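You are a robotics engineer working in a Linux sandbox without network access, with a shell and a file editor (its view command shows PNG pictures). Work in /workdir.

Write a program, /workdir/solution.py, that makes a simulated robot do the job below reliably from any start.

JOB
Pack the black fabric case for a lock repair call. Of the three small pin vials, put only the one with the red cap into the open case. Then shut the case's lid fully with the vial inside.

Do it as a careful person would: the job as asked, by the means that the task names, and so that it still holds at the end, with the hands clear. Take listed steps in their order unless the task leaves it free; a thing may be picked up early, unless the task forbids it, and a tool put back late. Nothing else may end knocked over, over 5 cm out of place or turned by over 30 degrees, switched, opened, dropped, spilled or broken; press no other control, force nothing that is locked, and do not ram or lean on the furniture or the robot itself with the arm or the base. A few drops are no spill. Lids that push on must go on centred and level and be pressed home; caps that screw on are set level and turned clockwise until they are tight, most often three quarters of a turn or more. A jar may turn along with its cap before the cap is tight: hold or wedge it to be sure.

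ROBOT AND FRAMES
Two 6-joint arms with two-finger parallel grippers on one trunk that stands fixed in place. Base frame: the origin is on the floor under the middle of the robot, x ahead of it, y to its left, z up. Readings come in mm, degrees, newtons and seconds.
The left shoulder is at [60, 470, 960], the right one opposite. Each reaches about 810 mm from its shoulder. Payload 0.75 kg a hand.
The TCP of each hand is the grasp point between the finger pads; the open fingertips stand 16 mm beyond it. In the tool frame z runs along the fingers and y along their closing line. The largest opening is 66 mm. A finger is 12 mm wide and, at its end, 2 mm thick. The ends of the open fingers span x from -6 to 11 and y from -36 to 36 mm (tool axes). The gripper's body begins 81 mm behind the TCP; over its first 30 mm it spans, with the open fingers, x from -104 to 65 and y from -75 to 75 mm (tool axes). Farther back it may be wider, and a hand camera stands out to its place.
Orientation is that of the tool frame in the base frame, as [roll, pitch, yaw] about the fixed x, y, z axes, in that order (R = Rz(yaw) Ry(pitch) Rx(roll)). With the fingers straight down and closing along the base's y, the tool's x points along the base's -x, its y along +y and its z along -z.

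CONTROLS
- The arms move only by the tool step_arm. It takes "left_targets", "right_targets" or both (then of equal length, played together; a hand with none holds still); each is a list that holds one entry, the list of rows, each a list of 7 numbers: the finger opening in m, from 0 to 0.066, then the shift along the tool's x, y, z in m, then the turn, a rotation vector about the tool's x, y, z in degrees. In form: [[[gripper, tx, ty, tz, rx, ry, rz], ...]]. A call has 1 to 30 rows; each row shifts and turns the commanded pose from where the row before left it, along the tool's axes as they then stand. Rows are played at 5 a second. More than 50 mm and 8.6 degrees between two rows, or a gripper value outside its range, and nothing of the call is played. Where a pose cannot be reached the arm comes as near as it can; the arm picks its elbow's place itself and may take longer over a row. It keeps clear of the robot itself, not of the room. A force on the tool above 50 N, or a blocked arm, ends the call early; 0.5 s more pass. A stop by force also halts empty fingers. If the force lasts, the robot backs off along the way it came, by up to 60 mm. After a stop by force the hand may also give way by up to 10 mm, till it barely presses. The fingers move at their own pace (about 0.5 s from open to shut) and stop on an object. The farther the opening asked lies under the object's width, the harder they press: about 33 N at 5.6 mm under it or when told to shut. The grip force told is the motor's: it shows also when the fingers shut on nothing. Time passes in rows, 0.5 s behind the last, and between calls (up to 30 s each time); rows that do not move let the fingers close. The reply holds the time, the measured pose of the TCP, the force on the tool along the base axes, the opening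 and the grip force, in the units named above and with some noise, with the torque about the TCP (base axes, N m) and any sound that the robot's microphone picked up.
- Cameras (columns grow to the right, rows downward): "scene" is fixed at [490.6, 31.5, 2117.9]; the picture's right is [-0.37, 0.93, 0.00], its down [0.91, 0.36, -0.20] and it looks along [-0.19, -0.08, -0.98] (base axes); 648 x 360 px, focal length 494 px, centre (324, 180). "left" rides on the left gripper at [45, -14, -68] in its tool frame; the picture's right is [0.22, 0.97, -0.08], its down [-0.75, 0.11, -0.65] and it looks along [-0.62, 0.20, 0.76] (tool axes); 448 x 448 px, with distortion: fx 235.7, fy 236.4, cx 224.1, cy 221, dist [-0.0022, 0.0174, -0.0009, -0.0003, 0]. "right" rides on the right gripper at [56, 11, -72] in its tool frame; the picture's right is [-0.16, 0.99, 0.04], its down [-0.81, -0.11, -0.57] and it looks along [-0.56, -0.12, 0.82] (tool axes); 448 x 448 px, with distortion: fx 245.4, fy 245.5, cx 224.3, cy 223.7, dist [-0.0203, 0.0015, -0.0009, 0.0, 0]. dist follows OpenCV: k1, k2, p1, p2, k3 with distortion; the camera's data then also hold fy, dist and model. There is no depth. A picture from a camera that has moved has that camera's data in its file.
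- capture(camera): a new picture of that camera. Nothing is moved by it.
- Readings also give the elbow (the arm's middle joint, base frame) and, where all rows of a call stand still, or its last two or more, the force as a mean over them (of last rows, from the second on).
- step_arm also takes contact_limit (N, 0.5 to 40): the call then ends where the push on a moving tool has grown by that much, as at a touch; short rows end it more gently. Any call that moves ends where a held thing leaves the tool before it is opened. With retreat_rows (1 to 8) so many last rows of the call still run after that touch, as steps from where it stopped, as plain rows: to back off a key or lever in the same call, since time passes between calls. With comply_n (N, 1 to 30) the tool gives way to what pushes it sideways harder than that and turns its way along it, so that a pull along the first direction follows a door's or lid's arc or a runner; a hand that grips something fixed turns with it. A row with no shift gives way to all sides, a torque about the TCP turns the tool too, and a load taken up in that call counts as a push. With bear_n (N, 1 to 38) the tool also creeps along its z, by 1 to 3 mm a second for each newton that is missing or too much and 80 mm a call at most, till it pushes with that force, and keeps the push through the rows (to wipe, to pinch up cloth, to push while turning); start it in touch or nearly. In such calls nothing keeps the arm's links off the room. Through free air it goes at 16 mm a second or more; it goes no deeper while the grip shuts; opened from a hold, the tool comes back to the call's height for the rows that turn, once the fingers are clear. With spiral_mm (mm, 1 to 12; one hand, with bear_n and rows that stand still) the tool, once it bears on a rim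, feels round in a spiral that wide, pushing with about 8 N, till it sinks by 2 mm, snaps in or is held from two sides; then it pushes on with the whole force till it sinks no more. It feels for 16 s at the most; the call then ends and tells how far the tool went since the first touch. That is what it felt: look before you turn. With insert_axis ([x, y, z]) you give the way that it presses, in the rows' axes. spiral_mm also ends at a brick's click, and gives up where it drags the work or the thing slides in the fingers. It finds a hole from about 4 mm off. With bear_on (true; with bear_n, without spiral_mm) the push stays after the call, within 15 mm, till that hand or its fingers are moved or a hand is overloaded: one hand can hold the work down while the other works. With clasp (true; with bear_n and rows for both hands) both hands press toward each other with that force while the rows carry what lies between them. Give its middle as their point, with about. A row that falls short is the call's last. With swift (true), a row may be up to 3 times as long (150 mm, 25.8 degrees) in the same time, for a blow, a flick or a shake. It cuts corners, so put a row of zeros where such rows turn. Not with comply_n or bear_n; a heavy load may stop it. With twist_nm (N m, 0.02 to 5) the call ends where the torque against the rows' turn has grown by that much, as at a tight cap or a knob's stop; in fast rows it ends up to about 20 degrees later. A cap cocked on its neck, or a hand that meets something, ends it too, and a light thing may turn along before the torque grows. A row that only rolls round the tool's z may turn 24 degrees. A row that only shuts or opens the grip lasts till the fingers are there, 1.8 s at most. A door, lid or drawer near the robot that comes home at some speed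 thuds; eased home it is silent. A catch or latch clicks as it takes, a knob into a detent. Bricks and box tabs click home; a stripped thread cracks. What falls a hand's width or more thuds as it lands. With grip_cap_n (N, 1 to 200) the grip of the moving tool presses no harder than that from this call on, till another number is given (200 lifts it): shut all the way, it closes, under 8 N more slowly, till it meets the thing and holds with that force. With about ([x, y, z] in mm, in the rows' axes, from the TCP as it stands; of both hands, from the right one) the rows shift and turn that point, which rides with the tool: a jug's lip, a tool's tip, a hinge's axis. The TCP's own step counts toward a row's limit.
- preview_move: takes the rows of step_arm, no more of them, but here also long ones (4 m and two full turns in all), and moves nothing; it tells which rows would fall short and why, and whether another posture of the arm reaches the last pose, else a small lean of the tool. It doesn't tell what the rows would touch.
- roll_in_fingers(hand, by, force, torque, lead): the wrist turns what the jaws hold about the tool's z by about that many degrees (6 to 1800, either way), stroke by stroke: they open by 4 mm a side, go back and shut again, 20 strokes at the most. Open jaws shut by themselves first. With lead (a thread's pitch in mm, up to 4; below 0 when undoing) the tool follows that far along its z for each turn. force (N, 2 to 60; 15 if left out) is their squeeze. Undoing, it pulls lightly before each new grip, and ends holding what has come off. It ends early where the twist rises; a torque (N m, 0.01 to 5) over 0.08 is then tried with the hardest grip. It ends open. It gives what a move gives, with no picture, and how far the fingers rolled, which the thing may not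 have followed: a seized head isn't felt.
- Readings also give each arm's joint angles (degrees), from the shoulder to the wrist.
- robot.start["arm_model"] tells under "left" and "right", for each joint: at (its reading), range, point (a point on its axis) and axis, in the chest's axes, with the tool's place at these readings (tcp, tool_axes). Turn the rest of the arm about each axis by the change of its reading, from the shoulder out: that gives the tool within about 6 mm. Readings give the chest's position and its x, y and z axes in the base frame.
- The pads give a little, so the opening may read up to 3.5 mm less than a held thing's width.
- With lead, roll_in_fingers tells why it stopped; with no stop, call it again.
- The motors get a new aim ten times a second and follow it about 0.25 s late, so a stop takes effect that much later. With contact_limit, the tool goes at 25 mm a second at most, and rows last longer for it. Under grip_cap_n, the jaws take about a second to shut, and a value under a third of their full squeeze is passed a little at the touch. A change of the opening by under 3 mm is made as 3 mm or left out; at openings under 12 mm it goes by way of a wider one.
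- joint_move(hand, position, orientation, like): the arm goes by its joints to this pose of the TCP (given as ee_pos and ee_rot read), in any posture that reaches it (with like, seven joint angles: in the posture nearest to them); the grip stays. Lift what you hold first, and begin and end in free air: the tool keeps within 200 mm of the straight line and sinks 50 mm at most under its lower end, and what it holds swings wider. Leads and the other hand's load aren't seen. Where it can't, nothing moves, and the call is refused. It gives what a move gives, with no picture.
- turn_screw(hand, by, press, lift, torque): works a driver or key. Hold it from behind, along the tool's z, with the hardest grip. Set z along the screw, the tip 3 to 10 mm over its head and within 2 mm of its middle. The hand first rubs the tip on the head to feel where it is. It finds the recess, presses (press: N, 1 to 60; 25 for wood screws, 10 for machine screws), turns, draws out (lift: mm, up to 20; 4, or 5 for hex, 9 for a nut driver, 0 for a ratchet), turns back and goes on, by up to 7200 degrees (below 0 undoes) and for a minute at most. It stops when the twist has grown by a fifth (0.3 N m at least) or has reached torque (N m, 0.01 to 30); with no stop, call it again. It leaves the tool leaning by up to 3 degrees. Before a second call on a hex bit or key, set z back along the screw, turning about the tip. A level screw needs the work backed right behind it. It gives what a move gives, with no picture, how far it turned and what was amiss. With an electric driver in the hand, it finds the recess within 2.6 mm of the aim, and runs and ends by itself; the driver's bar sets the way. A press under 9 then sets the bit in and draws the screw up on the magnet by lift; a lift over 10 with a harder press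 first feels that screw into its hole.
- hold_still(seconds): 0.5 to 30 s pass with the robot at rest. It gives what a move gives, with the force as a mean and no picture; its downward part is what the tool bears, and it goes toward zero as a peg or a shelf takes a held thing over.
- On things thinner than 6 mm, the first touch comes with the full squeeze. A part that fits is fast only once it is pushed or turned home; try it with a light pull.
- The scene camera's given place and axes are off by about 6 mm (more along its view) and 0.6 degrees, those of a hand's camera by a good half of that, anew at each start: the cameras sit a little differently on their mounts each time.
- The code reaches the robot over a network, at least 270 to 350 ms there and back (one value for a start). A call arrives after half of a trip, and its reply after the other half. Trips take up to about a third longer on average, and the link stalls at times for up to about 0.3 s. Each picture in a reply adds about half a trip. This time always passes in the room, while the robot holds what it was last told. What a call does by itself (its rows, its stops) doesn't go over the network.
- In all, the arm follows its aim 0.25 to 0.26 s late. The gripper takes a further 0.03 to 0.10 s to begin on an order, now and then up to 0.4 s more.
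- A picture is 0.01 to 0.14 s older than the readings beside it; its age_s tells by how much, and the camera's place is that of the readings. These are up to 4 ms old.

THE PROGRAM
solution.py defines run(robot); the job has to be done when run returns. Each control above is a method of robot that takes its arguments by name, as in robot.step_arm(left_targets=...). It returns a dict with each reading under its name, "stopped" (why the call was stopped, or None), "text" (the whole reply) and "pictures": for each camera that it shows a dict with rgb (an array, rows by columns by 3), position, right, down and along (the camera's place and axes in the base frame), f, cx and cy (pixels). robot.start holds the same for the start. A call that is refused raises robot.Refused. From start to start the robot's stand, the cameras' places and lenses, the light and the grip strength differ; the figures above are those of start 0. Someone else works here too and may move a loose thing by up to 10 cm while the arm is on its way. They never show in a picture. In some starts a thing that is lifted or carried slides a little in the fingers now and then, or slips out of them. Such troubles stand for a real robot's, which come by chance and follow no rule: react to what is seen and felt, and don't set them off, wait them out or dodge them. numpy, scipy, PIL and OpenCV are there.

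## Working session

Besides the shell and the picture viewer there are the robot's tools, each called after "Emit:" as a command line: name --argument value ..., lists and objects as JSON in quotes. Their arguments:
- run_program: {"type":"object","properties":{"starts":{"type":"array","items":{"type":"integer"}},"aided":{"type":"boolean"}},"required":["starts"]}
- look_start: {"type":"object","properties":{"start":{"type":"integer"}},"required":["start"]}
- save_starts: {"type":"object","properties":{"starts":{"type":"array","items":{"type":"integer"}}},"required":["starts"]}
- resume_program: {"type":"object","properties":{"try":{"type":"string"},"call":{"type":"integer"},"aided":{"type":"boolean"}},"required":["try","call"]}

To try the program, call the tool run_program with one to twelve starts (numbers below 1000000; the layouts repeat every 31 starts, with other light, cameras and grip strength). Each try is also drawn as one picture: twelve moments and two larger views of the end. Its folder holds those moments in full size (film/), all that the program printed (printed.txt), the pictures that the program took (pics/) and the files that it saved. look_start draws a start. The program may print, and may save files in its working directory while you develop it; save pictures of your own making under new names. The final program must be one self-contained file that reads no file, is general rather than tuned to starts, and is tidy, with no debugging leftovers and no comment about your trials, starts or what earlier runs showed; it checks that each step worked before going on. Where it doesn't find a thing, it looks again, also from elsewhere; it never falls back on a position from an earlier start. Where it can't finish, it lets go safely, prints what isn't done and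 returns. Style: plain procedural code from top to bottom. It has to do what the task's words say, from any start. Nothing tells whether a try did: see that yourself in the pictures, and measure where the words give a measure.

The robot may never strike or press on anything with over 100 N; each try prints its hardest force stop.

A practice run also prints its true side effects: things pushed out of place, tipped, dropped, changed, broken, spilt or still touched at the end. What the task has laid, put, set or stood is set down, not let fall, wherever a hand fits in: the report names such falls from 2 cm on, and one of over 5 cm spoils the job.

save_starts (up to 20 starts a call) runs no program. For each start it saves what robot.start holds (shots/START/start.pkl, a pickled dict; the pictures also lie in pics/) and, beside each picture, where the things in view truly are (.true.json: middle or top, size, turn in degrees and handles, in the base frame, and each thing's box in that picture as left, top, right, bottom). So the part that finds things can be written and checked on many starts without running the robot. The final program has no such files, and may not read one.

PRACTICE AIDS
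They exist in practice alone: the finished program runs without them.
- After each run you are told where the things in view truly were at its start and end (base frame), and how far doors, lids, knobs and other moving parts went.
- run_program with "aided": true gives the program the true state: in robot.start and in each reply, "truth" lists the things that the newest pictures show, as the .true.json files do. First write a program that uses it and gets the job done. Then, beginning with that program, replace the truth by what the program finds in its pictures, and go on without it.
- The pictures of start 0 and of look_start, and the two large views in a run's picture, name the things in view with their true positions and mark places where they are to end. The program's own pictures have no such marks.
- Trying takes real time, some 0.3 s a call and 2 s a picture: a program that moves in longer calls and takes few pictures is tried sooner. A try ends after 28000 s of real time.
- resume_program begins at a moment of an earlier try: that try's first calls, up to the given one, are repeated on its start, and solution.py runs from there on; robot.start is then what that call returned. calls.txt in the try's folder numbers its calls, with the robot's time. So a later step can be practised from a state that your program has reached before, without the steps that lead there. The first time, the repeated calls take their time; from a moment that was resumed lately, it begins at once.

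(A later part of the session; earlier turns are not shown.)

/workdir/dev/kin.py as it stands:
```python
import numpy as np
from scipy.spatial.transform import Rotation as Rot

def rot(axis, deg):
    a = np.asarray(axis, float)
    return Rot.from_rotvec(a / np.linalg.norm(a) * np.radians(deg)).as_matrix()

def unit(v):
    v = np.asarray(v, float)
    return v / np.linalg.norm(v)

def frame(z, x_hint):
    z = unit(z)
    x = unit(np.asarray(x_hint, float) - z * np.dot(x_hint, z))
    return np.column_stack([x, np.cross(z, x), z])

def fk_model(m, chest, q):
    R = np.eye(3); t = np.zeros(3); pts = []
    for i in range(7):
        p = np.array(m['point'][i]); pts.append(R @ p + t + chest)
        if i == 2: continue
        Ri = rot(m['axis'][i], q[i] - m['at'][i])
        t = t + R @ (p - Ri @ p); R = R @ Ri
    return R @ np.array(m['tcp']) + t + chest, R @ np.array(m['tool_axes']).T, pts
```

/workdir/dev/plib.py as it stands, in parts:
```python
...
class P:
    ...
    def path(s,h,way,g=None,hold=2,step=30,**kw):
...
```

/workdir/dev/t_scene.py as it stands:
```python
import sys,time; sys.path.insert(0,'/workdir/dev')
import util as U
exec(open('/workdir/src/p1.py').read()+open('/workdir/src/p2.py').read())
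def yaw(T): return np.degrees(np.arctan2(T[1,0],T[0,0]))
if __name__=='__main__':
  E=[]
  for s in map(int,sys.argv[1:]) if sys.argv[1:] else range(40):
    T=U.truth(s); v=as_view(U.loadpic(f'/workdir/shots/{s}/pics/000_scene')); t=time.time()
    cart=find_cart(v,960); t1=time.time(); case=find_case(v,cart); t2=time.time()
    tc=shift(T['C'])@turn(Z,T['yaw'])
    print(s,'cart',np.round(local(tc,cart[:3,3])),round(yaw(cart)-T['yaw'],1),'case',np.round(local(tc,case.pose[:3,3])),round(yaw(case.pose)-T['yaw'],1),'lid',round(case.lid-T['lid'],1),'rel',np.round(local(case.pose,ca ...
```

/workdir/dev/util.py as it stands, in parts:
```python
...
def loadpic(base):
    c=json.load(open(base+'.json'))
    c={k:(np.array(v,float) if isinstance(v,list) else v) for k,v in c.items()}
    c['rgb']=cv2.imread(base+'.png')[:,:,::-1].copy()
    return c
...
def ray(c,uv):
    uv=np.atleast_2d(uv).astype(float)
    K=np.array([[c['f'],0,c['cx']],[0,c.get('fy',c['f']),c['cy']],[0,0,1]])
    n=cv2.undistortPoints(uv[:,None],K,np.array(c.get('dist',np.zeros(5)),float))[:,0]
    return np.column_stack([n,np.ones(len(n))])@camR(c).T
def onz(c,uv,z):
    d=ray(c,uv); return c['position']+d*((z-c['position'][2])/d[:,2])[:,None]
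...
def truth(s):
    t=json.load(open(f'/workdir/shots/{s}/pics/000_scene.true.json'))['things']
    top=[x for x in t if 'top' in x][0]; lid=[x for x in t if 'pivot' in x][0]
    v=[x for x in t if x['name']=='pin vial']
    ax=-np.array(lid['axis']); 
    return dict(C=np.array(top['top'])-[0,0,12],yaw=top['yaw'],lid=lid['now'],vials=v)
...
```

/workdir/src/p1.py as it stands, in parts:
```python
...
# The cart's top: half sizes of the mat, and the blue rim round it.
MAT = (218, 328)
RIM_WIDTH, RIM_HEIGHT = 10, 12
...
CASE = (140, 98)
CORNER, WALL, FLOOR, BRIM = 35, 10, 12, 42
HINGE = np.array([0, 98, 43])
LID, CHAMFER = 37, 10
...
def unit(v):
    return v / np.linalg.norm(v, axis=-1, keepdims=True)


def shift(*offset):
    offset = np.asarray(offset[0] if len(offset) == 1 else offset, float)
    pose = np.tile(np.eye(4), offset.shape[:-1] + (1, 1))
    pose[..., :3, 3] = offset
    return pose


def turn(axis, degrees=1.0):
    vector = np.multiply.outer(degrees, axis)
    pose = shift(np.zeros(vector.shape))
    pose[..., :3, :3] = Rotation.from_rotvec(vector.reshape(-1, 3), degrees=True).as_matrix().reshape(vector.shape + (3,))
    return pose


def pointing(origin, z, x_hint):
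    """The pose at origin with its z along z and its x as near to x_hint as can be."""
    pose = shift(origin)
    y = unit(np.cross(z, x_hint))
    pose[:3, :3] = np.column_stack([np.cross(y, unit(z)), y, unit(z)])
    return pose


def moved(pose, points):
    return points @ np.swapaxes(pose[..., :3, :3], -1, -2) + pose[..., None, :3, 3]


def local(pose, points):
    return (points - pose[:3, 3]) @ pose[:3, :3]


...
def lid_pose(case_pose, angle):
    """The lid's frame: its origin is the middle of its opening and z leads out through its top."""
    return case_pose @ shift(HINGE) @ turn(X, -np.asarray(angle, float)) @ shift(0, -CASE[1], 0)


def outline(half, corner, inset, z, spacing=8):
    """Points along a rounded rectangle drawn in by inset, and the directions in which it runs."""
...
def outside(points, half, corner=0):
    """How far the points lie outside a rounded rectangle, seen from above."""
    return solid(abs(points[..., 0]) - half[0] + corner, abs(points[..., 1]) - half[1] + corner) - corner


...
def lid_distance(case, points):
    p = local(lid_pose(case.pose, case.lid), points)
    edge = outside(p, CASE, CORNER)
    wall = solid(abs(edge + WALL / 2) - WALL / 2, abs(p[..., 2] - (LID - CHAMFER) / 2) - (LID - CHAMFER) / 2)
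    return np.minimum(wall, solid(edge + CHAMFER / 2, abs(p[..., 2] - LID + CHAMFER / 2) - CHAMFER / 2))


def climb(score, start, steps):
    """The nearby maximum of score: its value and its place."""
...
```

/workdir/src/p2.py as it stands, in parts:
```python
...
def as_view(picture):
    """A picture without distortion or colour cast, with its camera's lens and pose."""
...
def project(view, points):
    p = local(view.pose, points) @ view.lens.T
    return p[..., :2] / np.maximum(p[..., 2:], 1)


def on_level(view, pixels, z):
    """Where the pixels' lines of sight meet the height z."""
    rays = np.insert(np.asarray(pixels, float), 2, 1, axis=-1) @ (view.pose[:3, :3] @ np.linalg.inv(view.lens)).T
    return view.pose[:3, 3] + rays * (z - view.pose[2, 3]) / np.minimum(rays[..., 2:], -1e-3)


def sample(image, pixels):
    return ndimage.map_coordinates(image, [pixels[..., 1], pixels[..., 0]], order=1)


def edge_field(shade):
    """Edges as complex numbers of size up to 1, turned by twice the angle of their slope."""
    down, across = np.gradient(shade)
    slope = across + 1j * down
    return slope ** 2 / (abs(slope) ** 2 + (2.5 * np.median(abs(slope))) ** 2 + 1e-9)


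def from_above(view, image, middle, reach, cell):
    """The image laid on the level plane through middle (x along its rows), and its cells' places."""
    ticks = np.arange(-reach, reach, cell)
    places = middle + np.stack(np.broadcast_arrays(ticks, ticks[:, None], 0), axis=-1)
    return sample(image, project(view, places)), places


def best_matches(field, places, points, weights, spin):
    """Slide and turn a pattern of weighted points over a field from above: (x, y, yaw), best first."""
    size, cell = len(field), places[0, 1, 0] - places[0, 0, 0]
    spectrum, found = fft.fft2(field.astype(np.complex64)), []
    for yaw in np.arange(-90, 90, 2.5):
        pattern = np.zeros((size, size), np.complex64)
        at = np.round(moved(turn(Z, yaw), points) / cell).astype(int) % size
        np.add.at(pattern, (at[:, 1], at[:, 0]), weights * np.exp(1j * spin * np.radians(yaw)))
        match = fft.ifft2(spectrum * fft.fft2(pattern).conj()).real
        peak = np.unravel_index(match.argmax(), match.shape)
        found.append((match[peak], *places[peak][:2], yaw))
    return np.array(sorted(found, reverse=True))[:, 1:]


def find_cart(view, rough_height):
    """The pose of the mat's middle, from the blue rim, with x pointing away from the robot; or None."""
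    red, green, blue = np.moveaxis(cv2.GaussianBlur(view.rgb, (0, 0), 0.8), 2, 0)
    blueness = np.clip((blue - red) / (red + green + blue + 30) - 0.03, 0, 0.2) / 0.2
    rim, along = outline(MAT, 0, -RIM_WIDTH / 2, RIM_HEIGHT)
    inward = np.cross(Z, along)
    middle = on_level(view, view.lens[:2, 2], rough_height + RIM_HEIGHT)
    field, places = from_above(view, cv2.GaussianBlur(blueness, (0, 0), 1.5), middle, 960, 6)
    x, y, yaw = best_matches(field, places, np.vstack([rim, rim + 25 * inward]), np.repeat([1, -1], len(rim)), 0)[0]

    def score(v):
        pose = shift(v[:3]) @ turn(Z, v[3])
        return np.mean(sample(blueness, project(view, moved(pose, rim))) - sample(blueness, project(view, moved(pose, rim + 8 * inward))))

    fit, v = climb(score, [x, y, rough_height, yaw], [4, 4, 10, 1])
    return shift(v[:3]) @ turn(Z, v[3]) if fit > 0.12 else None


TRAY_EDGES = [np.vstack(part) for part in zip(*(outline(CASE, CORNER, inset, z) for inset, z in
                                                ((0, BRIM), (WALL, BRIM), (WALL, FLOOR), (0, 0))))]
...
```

```bash
cd /workdir; python3 - <<'E'
import re
p=open('src/p1.py').read()
p=p.replace('MAT = (218, 328)','MAT = (216, 325)').replace('35, 10, 12, 42','35, 8, 12, 42')
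open('src/p1.py','w').write(p)
s=open('src/p2.py').read()
a=s.index('def edge_field'); b=s.index('def from_above')
s=s[:a]+'''def slopes(shade):
    """Toward where the picture gets brighter, as complex numbers whose size is near 1 at a clear edge."""
    down, across = np.gradient(shade)
    slope = across + 1j * down
    return slope / np.hypot(abs(slope), 2.5 * np.median(abs(slope[slope != 0])))


'''+s[b:]
a=s.index('def best_matches'); b=s.index('def find_cart')
s=s[:a]+'''def best_match(field, places, points, weights, yaws):
    """Slide and turn a pattern of weighted points over a field seen from above; gives the best x, y and yaw.

    Complex weights are directions, which turn with the pattern.
    """
    size, cell = len(field), places[0, 1, 0] - places[0, 0, 0]
    spectrum, found = fft.fft2(field.astype(np.complex64)), []
    for yaw in yaws:
        pattern = np.zeros((size, size), np.complex64)
        at = np.round(moved(turn(Z, yaw), points) / cell).astype(int) % size
        np.add.at(pattern, (at[:, 1], at[:, 0]), weights * (np.exp(1j * np.radians(yaw)) if np.iscomplexobj(weights) else 1))
        match = fft.ifft2(spectrum * fft.fft2(pattern).conj()).real
        peak = np.unravel_index(match.argmax(), match.shape)
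        found.append((match[peak], *places[peak][:2], yaw))
    return max(found)[1:]


'''+s[b:]
s=s.replace("x, y, yaw = best_matches(field, places, np.vstack([rim, rim + 25 * inward]), np.repeat([1, -1], len(rim)), 0)[0]",
"x, y, yaw = best_match(field, places, np.vstack([rim, rim + 25 * inward]), np.repeat([1, -1], len(rim)), np.arange(-90, 90, 1.5))")
a=s.index('TRAY_EDGES = ')
s=s[:a]+'''BRIM_EDGES = [np.vstack(part) for part in zip(outline(CASE, CORNER, 0, BRIM), outline(CASE, CORNER, WALL, BRIM))]
BRIM_SIGNS = np.where(outside(BRIM_EDGES[0], CASE, CORNER) > -WALL / 2, 1, -1)    # the brim is brighter than both its sides
LID_EDGES = [np.vstack(part) for part in zip(*(outline(CASE, CORNER, inset, z) for inset, z in
                                               ((0, 0), (WALL, 0), (0, LID - CHAMFER), (CHAMFER, LID))))]


def in_sight(view, case, points):
    """Which of the points the lid doesn't hide."""
    sight = points[:, None] + unit(view.pose[:3, 3] - points)[:, None] * np.arange(4, 240, 5)[:, None]
    return lid_distance(case, sight).min(axis=1) > -0.5


def find_case(view, cart):
    """The case's pose and its lid's angle, from the edges of brim and lid; or None."""
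    field = slopes(view.shade)

    def placed(v):
        return SimpleNamespace(pose=shift(v[0], v[1], cart[2, 3]) @ turn(Z, v[2]), lid=np.clip(v[3], 0, 115))

    def parts(v):
        case = placed(v)
        return (case.pose, BRIM_EDGES), (lid_pose(case.pose, case.lid), LID_EDGES)

    def shown(v):
        return [in_sight(view, placed(v), moved(pose, edges[0])) for pose, edges in parts(v)]

    def score(v, seen):
        across = []
        for (pose, (points, along)), keep in zip(parts(v), seen):
            here, on = (project(view, moved(pose, p[keep])) for p in (points, points + along))
            across.append(sample(field, here) / (unit(on - here) @ [-1j, 1]))
        return (across[0].real @ BRIM_SIGNS[seen[0]] + 0.6 * np.sum((across[1] ** 2).real)) / len(BRIM_SIGNS)

    shade, places = from_above(view, view.shade, cart[:3, 3] + BRIM * Z, 400, 2.5)
    on_mat = outside(local(cart, places), MAT) < -2
    x, y, yaw = best_match(ndimage.gaussian_filter(slopes(shade) * on_mat, 0.7), places, BRIM_EDGES[0],
                           BRIM_SIGNS * (BRIM_EDGES[1][:, :2] @ [1j, -1]), np.arange(-90, 90, 1.5))
    guesses = [(x, y, yaw + half_turn, lid) for half_turn in (0, 180) for lid in range(40, 116, 3)]
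    guesses.sort(key=lambda v: -score(v, shown(v)))
    fits = [climb(lambda v, seen=shown(guess): score(v, seen), guess, [2, 2, 1, 2]) for guess in guesses[:4]]
    fit, v = max(fits, key=lambda found: found[0])
    case = placed(v)
    case.fit = fit
    case.alt = max(score(g, shown(g)) for g in guesses if abs(g[2] - v[2]) > 90 or abs(g[3] - v[3]) > 15)
    return case


'''
open('src/p2.py','w').write(s)
E
sed -i "s/'fit',round(case.fit,1)/'fit',round(case.fit,2),round(case.alt,2)/" dev/t_scene.py; python3 dev/t_scene.py
```

```text
0 cart [64. 96.  1.] -0.5 case [-6. -2.  1.] -0.7 lid 0.6 rel [68. 99.] fit 1.05 0.87 0.1 0.4
1 cart [ 74. 103.  -4.] -0.3 case [ 4.  4. -4.] -0.2 lid 0.7 rel [70. 99.] fit 0.98 0.82 0.1 0.4
2 cart [56. 95. -8.] -0.3 case [-12.  -2.  -8.] -0.6 lid 0.1 rel [68. 98.] fit 1.34 0.99 0.1 0.4
3 cart [ 73. 107.  -2.] -0.1 case [ 3.  7. -2.] 0.0 lid -0.1 rel [ 70. 101.] fit 1.13 0.93 0.1 0.4
4 cart [74. 96.  4.] -0.4 case [ 4. -0.  4.] -0.7 lid -0.1 rel [69. 97.] fit 1.31 0.98 0.1 0.4
5 cart [ 68. 107.   7.] 0.2 case [-1.  6.  7.] -0.1 lid 0.0 rel [ 69. 101.] fit 1.29 1.01 0.1 0.4
6 cart [61. 97.  9.] 0.4 case [-7. -1.  9.] 0.1 lid 0.0 rel [68. 97.] fit 1.14 0.85 0.1 0.4
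7 cart [ 54. 102.   6.] 0.6 case [-10.   3.   6.] 0.5 lid -0.1 rel [65. 98.] fit 1.19 0.88 0.2 0.4
8 cart [76. 94.  2.] -0.1 case [ 9. -3.  2.] -0.1 lid -0.5 rel [67. 97.] fit 1.21 0.9 0.1 0.4
9 cart [65. 95. -8.] 0.1 case [-3. -5. -8.] -0.1 lid 0.3 rel [ 67. 100.] fit 1.09 0.84 0.1 0.4
10 cart [ 62. 105.  -6.] -0.1 case [-7.  5. -6.] -0.2 lid 0.0 rel [ 69. 101.] fit 1.0 0.75 0.1 0.4
11 cart [69. 96.  4.] -0.3 case [ 0. -3.  4.] -0.1 lid 0.4 rel [69. 99.] fit 1.03 0.79 0.1 0.4
12 cart [ 59. 101.  -9.] -1.3 case [-12.   5.  -9.] -1.1 lid 0.8 rel [69. 98.] fit 1.26 0.95 0.1 0.4
13 cart [ 73. 103.  10.] -0.5 case [ 3.  5. 10.] -0.0 lid -0.4 rel [70. 98.] fit 1.08 0.8 0.1 0.4
14 cart [75. 98. -9.] -0.1 case [ 5. -1. -9.] -0.0 lid 0.1 rel [71. 99.] fit 1.32 0.97 0.1 0.4
15 cart [65. 83.  8.] 0.3 case [ -1. -14.   8.] 0.1 lid 0.2 rel [67. 96.] fit 1.0 0.78 0.1 0.4
16 cart [ 58. 105.  -6.] -0.0 case [-7.  3. -6.] 0.2 lid 0.1 rel [ 65. 101.] fit 1.06 0.78 0.1 0.4
17 cart [62. 99.  1.] -0.1 case [-7. -2.  1.] -0.1 lid 0.5 rel [ 69. 101.] fit 0.99 0.89 0.1 0.4
18 cart [ 75. 109.   7.] -0.1 case [ 6. 10.  7.] -0.2 lid -0.8 rel [ 68. 100.] fit 0.97 0.85 0.1 0.4
19 cart [ 74. 104.   2.] -0.7 case [3. 5. 2.] -0.6 lid 0.0 rel [ 70. 100.] fit 1.06 0.91 0.1 0.4
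20 cart [75. 85. 11.] -0.6 case [  5. -11.  11.] -0.5 lid 1.0 rel [69. 97.] fit 1.1 0.86 0.1 0.4
21 cart [62. 91.  1.] 0.0 case [-7. -7.  1.] 0.0 lid -0.1 rel [70. 98.] fit 1.14 0.87 0.1 0.4
22 cart [ 58. 109.  -0.] -1.0 case [-11.  10.  -0.] -1.0 lid -0.8 rel [ 67. 100.] fit 1.16 0.91 0.1 0.4
23 cart [76. 87. -8.] 0.1 case [  7. -12.  -8.] 0.2 lid 0.6 rel [70. 99.] fit 1.08 0.88 0.1 0.4
24 cart [ 71.  94. -13.] -0.4 case [  0.  -5. -13.] -0.4 lid 0.3 rel [ 70. 100.] fit 1.17 0.95 0.1 0.4
25 cart [70. 98.  8.] 0.0 case [ 1. -3.  8.] -0.1 lid 0.0 rel [ 69. 102.] fit 1.23 0.99 0.1 0.4
26 cart [ 70. 105.   6.] 0.2 case [1. 5. 6.] 0.0 lid 0.0 rel [ 69. 101.] fit 1.2 0.97 0.1 0.4
27 cart [65. 97.  5.] 0.2 case [-4. -1.  5.] 0.1 lid -0.3 rel [69. 98.] fit 1.2 0.9 0.1 0.4
28 cart [ 67. 110.   7.] 0.4 case [2. 7. 7.] 0.5 lid 0.1 rel [ 65. 102.] fit 0.96 0.71 0.1 0.4
29 cart [71. 99. -9.] -0.3 case [ 4. -1. -9.] -0.2 lid 0.8 rel [ 66. 101.] fit 0.96 0.78 0.1 0.4
30 cart [70. 99.  1.] 0.4 case [ 1. -1.  1.] 0.5 lid -0.1 rel [70. 99.] fit 1.02 0.84 0.1 0.4
31 cart [64. 94. 13.] -0.1 case [-4. -4. 13.] -0.2 lid 0.0 rel [68. 98.] fit 1.24 1.06 0.2 0.4
32 cart [ 65. 110.  -4.] -0.0 case [-4.  9. -4.] 0.1 lid -0.2 rel [ 70. 100.] fit 1.33 1.06 0.1 0.4
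33 cart [65. 95. -7.] 0.0 case [ 0. -2. -7.] -0.2 lid 0.3 rel [65. 97.] fit 1.41 1.08 0.1 0.4
34 cart [ 64. 112.  -1.] -0.4 case [-7. 12. -1.] -0.3 lid -0.6 rel [ 70. 100.] fit 1.03 0.78 0.1 0.4
35 cart [ 58. 109.   9.] -0.0 case [-8.  8.  9.] 0.0 lid -0.1 rel [ 66. 101.] fit 0.84 0.69 0.1 0.4
36 cart [55. 93. -5.] 0.4 case [-9. -6. -5.] 0.3 lid 0.6 rel [65. 98.] fit 1.15 0.92 0.1 0.4
37 cart [ 74. 101.  -1.] 0.0 case [ 7.  4. -1.] 0.1 lid -0.0 rel [67. 97.] fit 1.1 0.85 0.1 0.4
38 cart [ 57. 110.   3.] -0.2 case [-12.  12.   3.] -0.5 lid -0.9 rel [68. 98.] fit 1.12 0.88 0.1 0.4
39 cart [ 71. 111.  -2.] 0.8 case [ 7.  9. -2.] 0.8 lid 0.2 rel [ 66. 102.] fit 1.07 0.81 0.1 0.4
```

```bash
cd /workdir; cat > src/p3.py <<'E'
RING = np.column_stack([np.cos(np.arange(24) * np.pi / 12), np.sin(np.arange(24) * np.pi / 12), np.zeros(24)])


def blobs(mask, least):
    """The pixels (column, row) of each patch of the mask that has at least so many."""
    labels, count = ndimage.label(mask, np.ones((3, 3)))
    sizes = np.bincount(labels.ravel())
    return [np.argwhere(labels == k)[:, ::-1] for k in range(1, count + 1) if sizes[k] >= least]


def red_caps(view, expected):
    """The pixels of each red patch, largest first. expected(middle) gives the place of a cap seen there, or None."""
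    red, green, blue = np.moveaxis(view.rgb, 2, 0)
    excess = (red - green) * (green - blue < 0.3 * (red - blue)) * (blue - green < 0.6 * (red - green))
    caps = []
    for core in blobs(excess > np.maximum(0.33 * red, 14), 8):
        place = expected(core.mean(axis=0))
        if place is None:
            continue
        near = np.zeros(red.shape, np.uint8)
        near[core[:, 1], core[:, 0]] = 1
        mask = cv2.dilate(near, np.ones((5, 5))) & (excess > 0.45 * np.median(excess[core[:, 1], core[:, 0]]))
        area = mask.sum() * (local(view.pose, place)[2] / view.lens[0, 0]) ** 2
        if 50 < area < 1400:
            caps.append((area, np.argwhere(mask)[:, ::-1]))
    return [cap for _, cap in sorted(caps, key=lambda found: -found[0])]


def vial_patches(view, cart):
    """The pixels of each bright or coloured thing on the mat."""
    rows, columns = np.indices(view.shade.shape)
    on_mat = outside(local(cart, on_level(view, np.stack([columns, rows], axis=-1), cart[2, 3] + RIM_HEIGHT)), MAT) < 0
    red, green, blue = np.moveaxis(view.rgb, 2, 0)
    ground = np.percentile(red[on_mat], 80) if on_mat.any() else 255
    mask = (red > 1.7 * ground) | (red - blue > np.maximum(0.3 * red, 14))
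    return blobs(ndimage.binary_closing(mask & on_mat, np.ones((3, 3))), 20)


def fit_vial(view, guess, cap, whole=None, level=None, doubt=None):
    """Fit the vial's pose and size to the outline of its cap and, if given, of the whole of it.

    level is the height of what it rests on. doubt says how far the guess's width, length and
    direction, and that level, may be off.
    """
    seen = [(pixels @ RING[:, :2].T).max(axis=0) + 0.3 for pixels in (cap, whole) if pixels is not None]
    scatter = 0.4 + 0.015 * np.sqrt(len(cap))

    def shaped(v):
        return SimpleNamespace(pose=guess.pose @ shift(v[:3]) @ turn([v[3], v[4], 0]), width=guess.width + v[5], length=guess.length + v[6])

    def misfit(v):
        vial = shaped(v)
        axis, middle = vial.pose[:3, 2], vial.pose[:3, 3]
        top, neck, base = (project(view, moved(vial.pose, RING * width / 2 + z * Z)) @ RING[:, :2].T for width, z in (
            (vial.width, vial.length / 2), (vial.width, vial.length / 2 - CAP_HEIGHT * vial.width),
            (BODY_WIDTH * vial.width, -vial.length / 2)))
        outlines = np.vstack([top, neck]).max(axis=0), np.vstack([top, neck, base]).max(axis=0)
        gaps = np.concatenate([model - found for model, found in zip(outlines, seen)]) / scatter
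        rules = [v[5] / doubt.width, v[6] / doubt.length, v[3] / doubt.direction, v[4] / doubt.direction]
        if level is not None and abs(guess.pose[2, 2]) > 0.7:
            rules += [(middle[2] - level - vial.length / 2) / doubt.level, axis[0] / 0.07, axis[1] / 0.07]
        elif level is not None:
            rules += [(middle[2] - level - 0.47 * vial.width) / doubt.level, axis[2] / 0.07]
        return np.concatenate([0.5 * gaps / (1 + (gaps / 2) ** 2) ** 0.3, rules])

    best = least_squares(misfit, np.zeros(7), x_scale=[2, 2, 2, 3, 3, 1, 1], diff_step=None, max_nfev=60)
    vial = shaped(best.x)
    vial.misfit = best.cost
    return vial


def find_vial(view, cart, level, size, doubt, standing=None):
    """The red-capped vial as it lies or stands on the cart at about this level; or None."""
    def expected(pixel):
        place = on_level(view, pixel, level + VIAL_WIDTH)
        return place if outside(local(cart, place), MAT) < 15 else None

    for cap in red_caps(view, expected):
        middle = cap.mean(axis=0)
        whole = min(vial_patches(view, cart) + [cap], key=lambda patch: (np.linalg.norm(patch - middle, axis=1).min() > 3, -len(patch)))
        head = on_level(view, middle, level + size.width / 2)
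        whole = np.vstack([cap, whole[np.linalg.norm(on_level(view, whole, head[2]) - head, axis=1) < 90]])
        axis = unit(head - on_level(view, whole.mean(axis=0), head[2]) + 0.01 * X)
        poses = {False: pointing(head - 0.4 * size.length * axis, axis, Z),
                 True: shift(on_level(view, middle, level + 0.9 * size.length) - 0.4 * size.length * Z)}
        fits = [fit_vial(view, SimpleNamespace(pose=pose, width=size.width, length=size.length), cap, whole, level, doubt)
                for upright, pose in poses.items() if standing in (None, upright)]
        best = min(fits, key=lambda vial: vial.misfit)
        best.all = [round(f.misfit, 1) for f in fits]; best.cap = cap; best.whole = whole
        return best
    return None


E
cat > dev/t_vial.py <<'E'
import sys,time,glob; sys.path.insert(0,'/workdir/dev')
import util as U
exec(''.join(open(f'/workdir/src/p{i}.py').read() for i in (1,2,3)))
size=SimpleNamespace(width=23,length=41); doubt=SimpleNamespace(width=1.5,length=2.5,direction=40,level=10)
def crop(v,vial,k,half):
    c=project(v,vial.pose[:3,3]); M=np.array([[k,0,100-k*c[0]],[0,k,100-k*c[1]]])
    im=cv2.warpAffine(np.clip(255*(v.rgb/255)**.6,0,255).astype(np.uint8)[:,:,::-1],M,(200,200),flags=cv2.INTER_LINEAR)
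    f=lambda p:np.round(p@M[:,:2].T+M[:,2]).astype(np.int32)
    for w,z in ((vial.width, vial.length / 2), (vial.width, vial.length / 2 - CAP_HEIGHT * vial.width),(BODY_WIDTH * vial.width, -vial.length / 2)):
        cv2.polylines(im,[f(project(v,moved(vial.pose,RING*w/2+z*Z)))],True,(255,255,0),1)
    for px in (vial.cap,vial.whole):
        if px is not None: cv2.polylines(im,[cv2.convexHull(f(px))],True,(0,255,0),1)
    return im
if __name__=='__main__':
  ims=[]
  for s in range(40):
    T=U.truth(s); v=as_view(U.loadpic(f'/workdir/shots/{s}/pics/000_scene'))
    cart=find_cart(v,960); case=find_case(v,cart); tc=shift(T['C'])@turn(Z,T['yaw']); t=time.time()
    vial=find_vial(v,cart,cart[2,3],size,doubt)
    tv=min(T['vials'],key=lambda x:local(tc,np.array(x['centre']))[0])
    if vial is None: print(s,None); ims.append(np.zeros((200,200,3),np.uint8)); continue
    print(s,np.round(local(case.pose,vial.pose[:3,3])-local(tc,np.array(tv['centre']))),np.round(vial.pose[:3,2]@case.pose[:3,:3],2),round(vial.width-tv['size'][0],1),round(vial.length-tv['size'][2],1),vial.all,len(vial_patches(v,cart)),round(time.time()-t,2))
    ims.append(crop(v,vial,6,0))
  cv2.imwrite('/workdir/z.png',np.vstack([np.hstack(ims[i:i+8]) for i in range(0,40,8)]))
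E
python3 dev/t_vial.py
```

```text
0 [-2. -1. -1.] [-0.05  1.   -0.01] 0.0 1.5 [np.float64(3.1), np.float64(34.7)] 3 0.11
1 [-1. -0. -1.] [-0.05  1.    0.02] 0.2 0.6 [np.float64(3.0), np.float64(29.8)] 3 0.07
2 [-3.  1. -0.] [-0.03  1.    0.02] -0.2 -1.6 [np.float64(2.5), np.float64(22.8)] 3 0.08
3 [ 1. -1.  4.] [-0.01  0.04  1.  ] 1.7 3.3 [np.float64(30.3), np.float64(6.1)] 2 0.07
4 [-3.  5. -2.] [-0.01  1.    0.04] -1.0 -1.6 [np.float64(4.0), np.float64(16.6)] 3 0.07
5 [-1.  0.  0.] [ 0.    1.   -0.01] 0.7 1.0 [np.float64(2.9), np.float64(32.3)] 4 0.07
6 [-3.  0.  2.] [-0.05  1.    0.03] -0.2 -0.2 [np.float64(3.6), np.float64(29.0)] 3 0.07
7 [-3.  0.  3.] [-0.03  1.    0.04] 0.1 1.2 [np.float64(3.3), np.float64(32.0)] 3 0.06
8 [2. 2. 0.] [-0.02  1.    0.04] -0.9 1.4 [np.float64(3.2), np.float64(27.2)] 3 0.07
9 [-2. -0.  1.] [-0.02  1.   -0.  ] 0.2 0.2 [np.float64(3.5), np.float64(37.2)] 3 0.07
10 [-0.  2. -1.] [-0.02  1.   -0.01] 0.5 0.5 [np.float64(2.9), np.float64(34.0)] 3 0.07
11 [-3. -1. -2.] [-0.01  1.    0.  ] -0.6 0.6 [np.float64(2.1), np.float64(33.1)] 3 0.06
12 [-2.  1.  1.] [-0.04  1.    0.03] -1.6 0.2 [np.float64(4.3), np.float64(31.4)] 3 0.06
13 [ 0.  1. -0.] [-0.04  1.    0.04] 0.2 2.3 [np.float64(3.5), np.float64(31.4)] 3 0.06
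14 [ 2. -0.  2.] [-0.03  1.    0.  ] -1.2 0.1 [np.float64(3.5), np.float64(32.1)] 3 0.06
15 [ 3. -1.  3.] [ 0.   -0.01  1.  ] 1.1 -0.0 [np.float64(24.9), np.float64(8.2)] 3 0.07
16 [-1.  2. -1.] [ 0.02  1.   -0.01] 0.2 1.5 [np.float64(2.4), np.float64(32.4)] 3 0.07
17 [1. 0. 2.] [-0.02  1.   -0.02] 1.2 1.4 [np.float64(2.5), np.float64(35.8)] 3 0.06
18 [-1. -0.  3.] [-0.06  1.   -0.  ] 0.3 0.7 [np.float64(3.7), np.float64(31.0)] 3 0.06
19 [-1.  1.  2.] [-0.05  1.    0.01] 0.5 0.4 [np.float64(3.0), np.float64(35.8)] 3 0.06
20 [-1. -0.  1.] [-0.03  1.    0.01] -0.0 0.2 [np.float64(4.4), np.float64(33.3)] 3 0.07
21 [ 0.  1. -1.] [-0.01  1.    0.02] -1.0 0.3 [np.float64(2.7), np.float64(30.4)] 3 0.06
22 [-2.  0.  3.] [-0.02  1.    0.01] 0.4 1.0 [np.float64(4.8), np.float64(34.7)] 3 0.07
23 [-3.  0. -2.] [-0.04  1.    0.01] -0.8 0.8 [np.float64(2.4), np.float64(31.9)] 3 0.06
24 [-2. -1. -0.] [-0.02  1.   -0.02] -0.1 0.9 [np.float64(2.4), np.float64(34.8)] 3 0.07
25 [ 1. -2.  5.] [0.06 0.04 1.  ] 1.5 3.4 [np.float64(31.2), np.float64(6.7)] 2 0.06
26 [-0.  0. -1.] [-0.06  1.    0.02] 0.4 2.0 [np.float64(2.2), np.float64(32.5)] 3 0.07
27 [0. 1. 2.] [-0.02  1.    0.02] 0.5 -0.2 [np.float64(2.4), np.float64(28.4)] 3 0.06
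28 [1. 1. 2.] [ 0.01  1.   -0.01] 1.0 1.3 [np.float64(2.6), np.float64(37.8)] 3 0.07
29 [-1.  1.  2.] [-0.03  1.   -0.  ] -0.8 2.1 [np.float64(3.6), np.float64(36.2)] 3 0.06
30 [ 2. -0.  2.] [-0.03  1.    0.01] 1.3 -0.8 [np.float64(2.7), np.float64(34.4)] 3 0.06
31 [-1.  2. -3.] [-0.04  1.    0.02] -1.2 0.6 [np.float64(3.3), np.float64(26.1)] 3 0.09
32 [-2.  0. -0.] [-0.03  1.    0.  ] 0.4 1.2 [np.float64(1.7), np.float64(29.8)] 3 0.06
33 [-3.  1.  2.] [-0.04  1.    0.02] 0.9 0.0 [np.float64(3.8), np.float64(26.0)] 3 0.08
34 [ 0. -0.  4.] [ 0.01 -0.02  1.  ] 2.0 3.0 [np.float64(30.1), np.float64(5.8)] 2 0.06
35 [-1.  3. -0.] [-0.03  1.    0.01] -0.1 0.2 [np.float64(2.0), np.float64(31.3)] 3 0.06
36 [ 1.  3. -1.] [-0.02  1.    0.03] -0.1 0.4 [np.float64(2.9), np.float64(30.9)] 3 0.06
37 [-1.  0.  3.] [-0.03  1.    0.04] 0.1 0.3 [np.float64(3.3), np.float64(28.4)] 3 0.07
38 [-1. -1.  3.] [-0.03  1.    0.04] 0.5 0.4 [np.float64(3.1), np.float64(29.1)] 3 0.06
39 [2. 3. 1.] [-0.03  1.   -0.02] -0.0 0.5 [np.float64(1.1), np.float64(32.0)] 3 0.06
```

View /workdir/z.png

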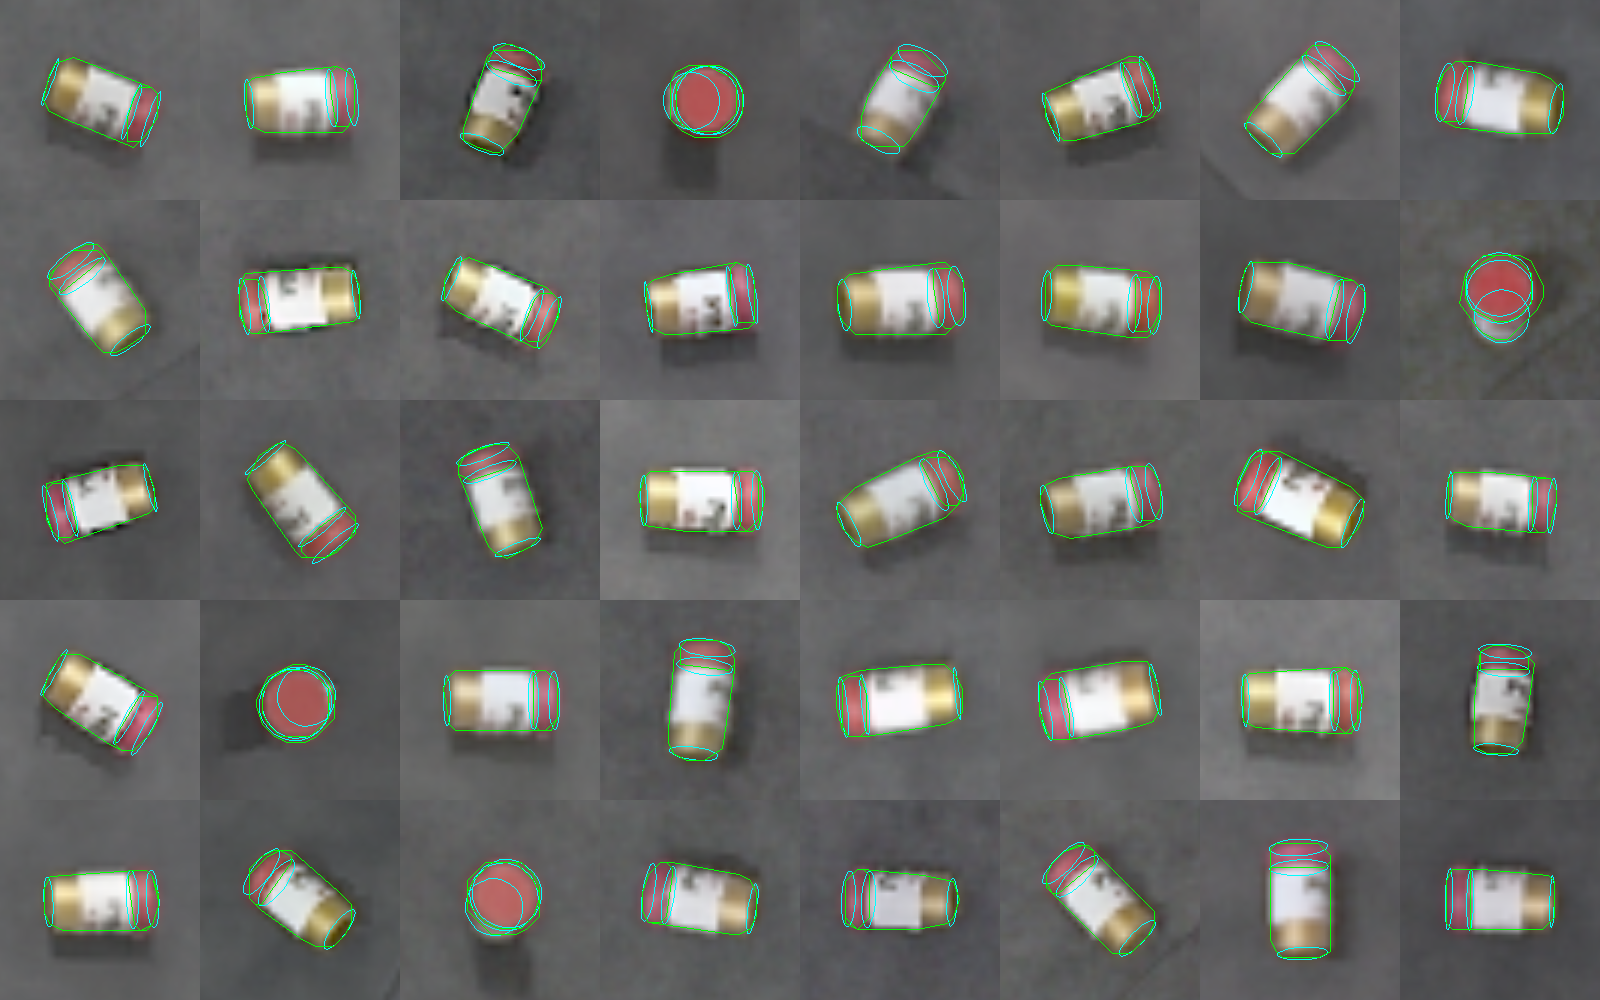

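```bash
cd /workdir; sed -i 's/mask = (red > 1.7 \* ground) | (red - blue > np.maximum(0.3 \* red, 14))/mask = (red > 1.7 * ground) | (red - blue > np.maximum(0.3 * red, 14))/' src/p3.py; cat > dev/t_vial2.py <<'E'
import sys; sys.path.insert(0,'/workdir/dev')
from t_vial import *
ims=[]
for run,s in (('004_start1',1),('004_start7',7),('003_start0',0)):
    T=U.truth(s); tc=shift(T['C'])@turn(Z,T['yaw']); cart=tc@shift(69,100,0)
    tv=min(T['vials'],key=lambda x:local(tc,np.array(x['centre']))[0])
    for f in sorted(glob.glob(f'/workdir/runs/{run}/pics/0[0-2]?_left.png')):
        if '000' in f or f[-12:-9]>'021': continue
        v=as_view(U.loadpic(f[:-4])); doubt.level=12
        vial=find_vial(v,cart,cart[2,3],size,doubt)
        if vial is None: print(f,None); continue
        print(f[-12:],np.round(vial.pose[:3,3]-np.array(tv['centre']),1),np.round(vial.pose[:3,2]@tc[:3,:3],2),round(vial.width-tv['size'][0],1),round(vial.length-tv['size'][2],1),[float(a) for a in vial.all],'dist',round(np.linalg.norm(vial.pose[:3,3]-v.pose[:3,3])))
        ims.append(crop(v,vial,160/np.ptp(vial.whole,axis=0).max(),0))
while len(ims)%6: ims.append(ims[0]*0)
cv2.imwrite('/workdir/z.png',cv2.resize(np.vstack([np.hstack(ims[i:i+6]) for i in range(0,len(ims),6)]),None,fx=1.3,fy=1.3))
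E
python3 dev/t_vial2.py
```

```text
002_left.png [ -4.2 -12.7  -4.5] [ 0.02  1.   -0.04] 1.1 0.4 [3.9, 62.7] dist 312
005_left.png [ -5.  -10.2  -4.5] [-0.    1.   -0.05] 1.3 0.4 [4.5, 69.2] dist 215
007_left.png [ -6.6 -10.3  -5.2] [-0.01  1.   -0.06] 1.4 0.0 [4.3, 70.7] dist 220
009_left.png [ -4.9 -10.1  -4.3] [ 0.    1.   -0.05] 1.3 0.4 [4.3, 69.4] dist 214
012_left.png [-4.4 -9.9 -3.4] [-0.    1.   -0.04] 1.5 0.5 [4.3, 68.0] dist 180
014_left.png [-4.8 -9.9 -4.2] [ 0.    1.   -0.06] 1.5 0.3 [4.5, 70.0] dist 211
016_left.png [-4.8 -8.3 -3.9] [-0.01  1.   -0.04] 1.4 0.7 [3.8, 72.1] dist 148
020_left.png [-4.4 -6.7 -2.1] [-0.01  1.   -0.03] 1.3 1.3 [2.2, 65.4] dist 112
002_left.png [-8.5  5.3  0.6] [ 0.05  1.   -0.04] 0.0 -2.1 [2.5, 66.5] dist 287
005_left.png [-4.5  5.9 -1. ] [ 0.04  1.   -0.03] -0.2 -2.0 [2.8, 74.2] dist 198
007_left.png [-4.1  5.5 -1.1] [ 0.03  1.   -0.03] -0.2 -1.9 [2.3, 75.3] dist 198
009_left.png [-4.7  5.5 -0.8] [ 0.04  1.   -0.03] -0.2 -2.0 [2.5, 73.4] dist 191
012_left.png [-4.1  4.4 -2.4] [ 0.04  1.   -0.04] 0.1 -2.5 [2.2, 70.6] dist 157
014_left.png [-4.7  5.6 -1.2] [ 0.04  1.   -0.03] -0.1 -2.2 [3.1, 73.1] dist 189
016_left.png [-2.8  4.5 -2.8] [ 0.04  1.   -0.03] -0.1 -2.2 [2.4, 74.1] dist 130
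020_left.png [-1.6  3.4 -3.7] [ 0.04  1.   -0.03] 0.0 -2.4 [2.2, 66.3] dist 90
017_left.png [ -0.4  15.  -14.9] [ 0.01  1.   -0.01] 0.4 -0.9 [4.6, 68.8] dist 240
020_left.png [ -1.7   8.7 -14.7] [0.03 1.   0.01] 0.9 -0.1 [3.7, 69.9] dist 154
```

View /workdir/z.png

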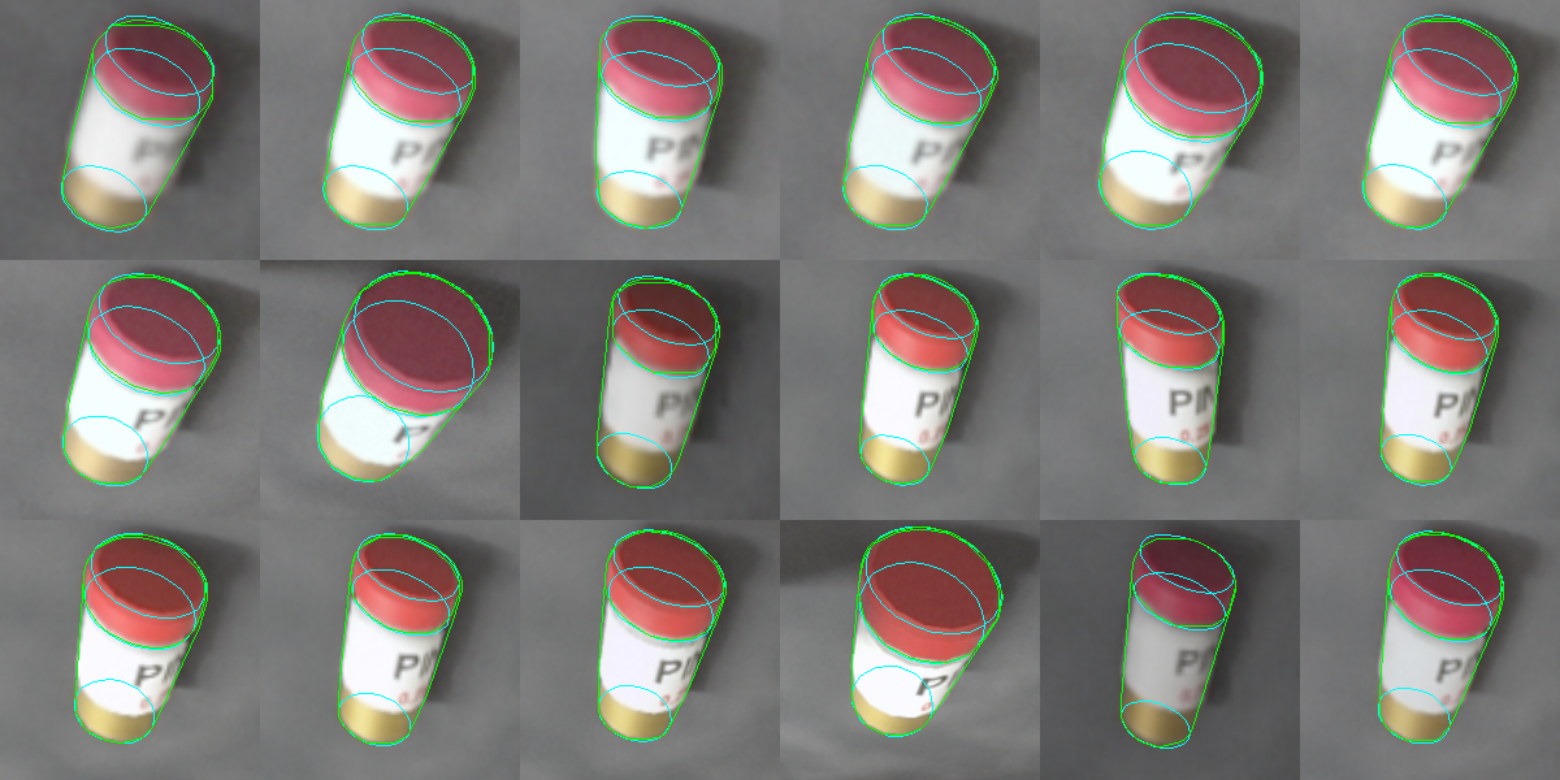

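```bash
cd /workdir; python3 - <<'E'
import sys; sys.path.insert(0,'dev')
from util import *
# pole flange and plate corners from two or more scene views
obs={0:(305/.75,31/.75),1:((698-486)/.75,31/.75),2:((1043-972)/.75,101/.75),4:(116/.75,(380-270)/.75),6:((1107-972)/.75,(317-270)/.75),8:(106/.75,(784-540)/.75),11:((1652-1458)/.75,(597-540)/.75)}
A=np.zeros((3,3));b=np.zeros(3)
for s,uv in obs.items():
    c=loadpic(f'shots/{s}/pics/000_scene'); d=unit(ray(c,uv)[0]); M=np.eye(3)-np.outer(d,d); A+=M; b+=M@c['position']
    print(s,onz(c,uv,880).round())
print(np.linalg.solve(A,b))
E
cat runs/004_start1/calls.txt | head -30; python3 - <<'E'
import pickle,sys
L=pickle.load(open('/workdir/runs/004_start1/log.pkl','rb'))
for h,p,R,r in L[:40]:
    if h!='cap' and r['stopped']: print(r['stopped']); print(r['text']); break
print([k for k in L[1][3].keys()], L[1][3]['pictures'].keys() if L[1][3].get('pictures') else None)
for h,p,R,r in L:
    if h=='cap': print({k:(v if k!='rgb' else v.dtype) for k,v in r['pictures'][p].items()}); print(r.keys()); break
E
```

```text
0 [[-190.    3.  880.]]
1 [[-160.    7.  880.]]
2 [[-193.   -2.  880.]]
4 [[-183.  -10.  880.]]
6 [[-195.  -20.  880.]]
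8 [[-179.   -1.  880.]]
11 [[-177.    0.  880.]]
[-197.12155276   -1.51762494  852.75017973]
1 3.9 s step_arm
2 4.2 s capture
3 6.5 s step_arm
4 6.8 s capture
5 8.7 s step_arm
6 9.0 s capture
7 10.9 s step_arm
8 11.2 s capture
9 13.0 s step_arm
10 13.4 s capture
11 15.2 s step_arm
12 15.6 s capture
13 17.6 s step_arm
14 17.9 s capture
15 21.2 s step_arm
16 22.6 s hold_still
17 22.9 s capture
18 23.4 s capture
19 25.1 s step_arm
20 27.3 s step_arm
21 27.7 s capture
22 29.3 s step_arm
23 29.7 s capture
24 31.9 s step_arm
25 34.4 s step_arm
26 34.7 s capture
27 37.0 s step_arm
28 38.8 s step_arm
29 39.2 s capture
30 42.2 s step_arm
stopped in row 11 (left hand): the force on the tool changed by as much as was asked; the commanded pose now lies on the row's line, as far along as the tool got
time_s: 21.2
left_ee_pos: [379.8, 301.2, 989.6]
left_ee_rot: [179.6, 24.8, 85.9]
left_wrist_force: [-7.8, 1.7, -2.6]
left_moment: [0.02, -0.33, 0.11]
left_grip_width: 66.1
left_gripper_force: 0.0
left_joint angles: [14.7, -1.9, 0.0, 109.5, 26.1, 69.2, -88.1]
left_elbow: [107.9, 457.0, 1262.0]
right_ee_pos: [299.9, -470.4, 1157.3]
right_ee_rot: [-179.9, -0.6, -179.9]
right_wrist_force: [-0.4, 0.2, -1.5]
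right_moment: [0.07, -0.31, 0.03]
right_grip_width: 66.1
right_gripper_force: 0.0
right_joint angles: [0.0, -19.3, 0.0, 91.0, -0.1, 108.9, -0.2]
right_elbow: [16.9, -469.9, 1262.9]
left joints allow a turn about the tool's z of: [80.0, -260.0]
chest position: [-0.0, 0.1, 960.0]
chest axes: [[1.0, 0.0, 0.0], [0.0, 1.0, 0.0], [0.0, 0.0, 1.0]]
stopped in row 11 (left hand): the force on the tool changed by as much as was asked; the commanded pose now lies on the row's line, as far along as the tool got
['stopped', 'text', 'taken', 'truth', 'pictures'] dict_keys(['left'])
{'position': array([ 370.4,  479.5, 1212.2]), 'right': array([ 0.96  ,  0.2458, -0.1339]), 'down': array([ 0.2425, -0.4913,  0.8366]), 'along': array([ 0.1399, -0.8357, -0.5312]), 'f': 280.5, 'cx': 220.3, 'cy': 231.6, 'fy': 280.0, 'dist': array([-0.0166,  0.0225,  0.    ,  0.0002,  0.    ]), 'model': 'radial', 'age_s': 0.12, 'rgb': dtype('uint8')}
dict_keys(['stopped', 'text', 'taken', 'truth', 'pictures'])
```

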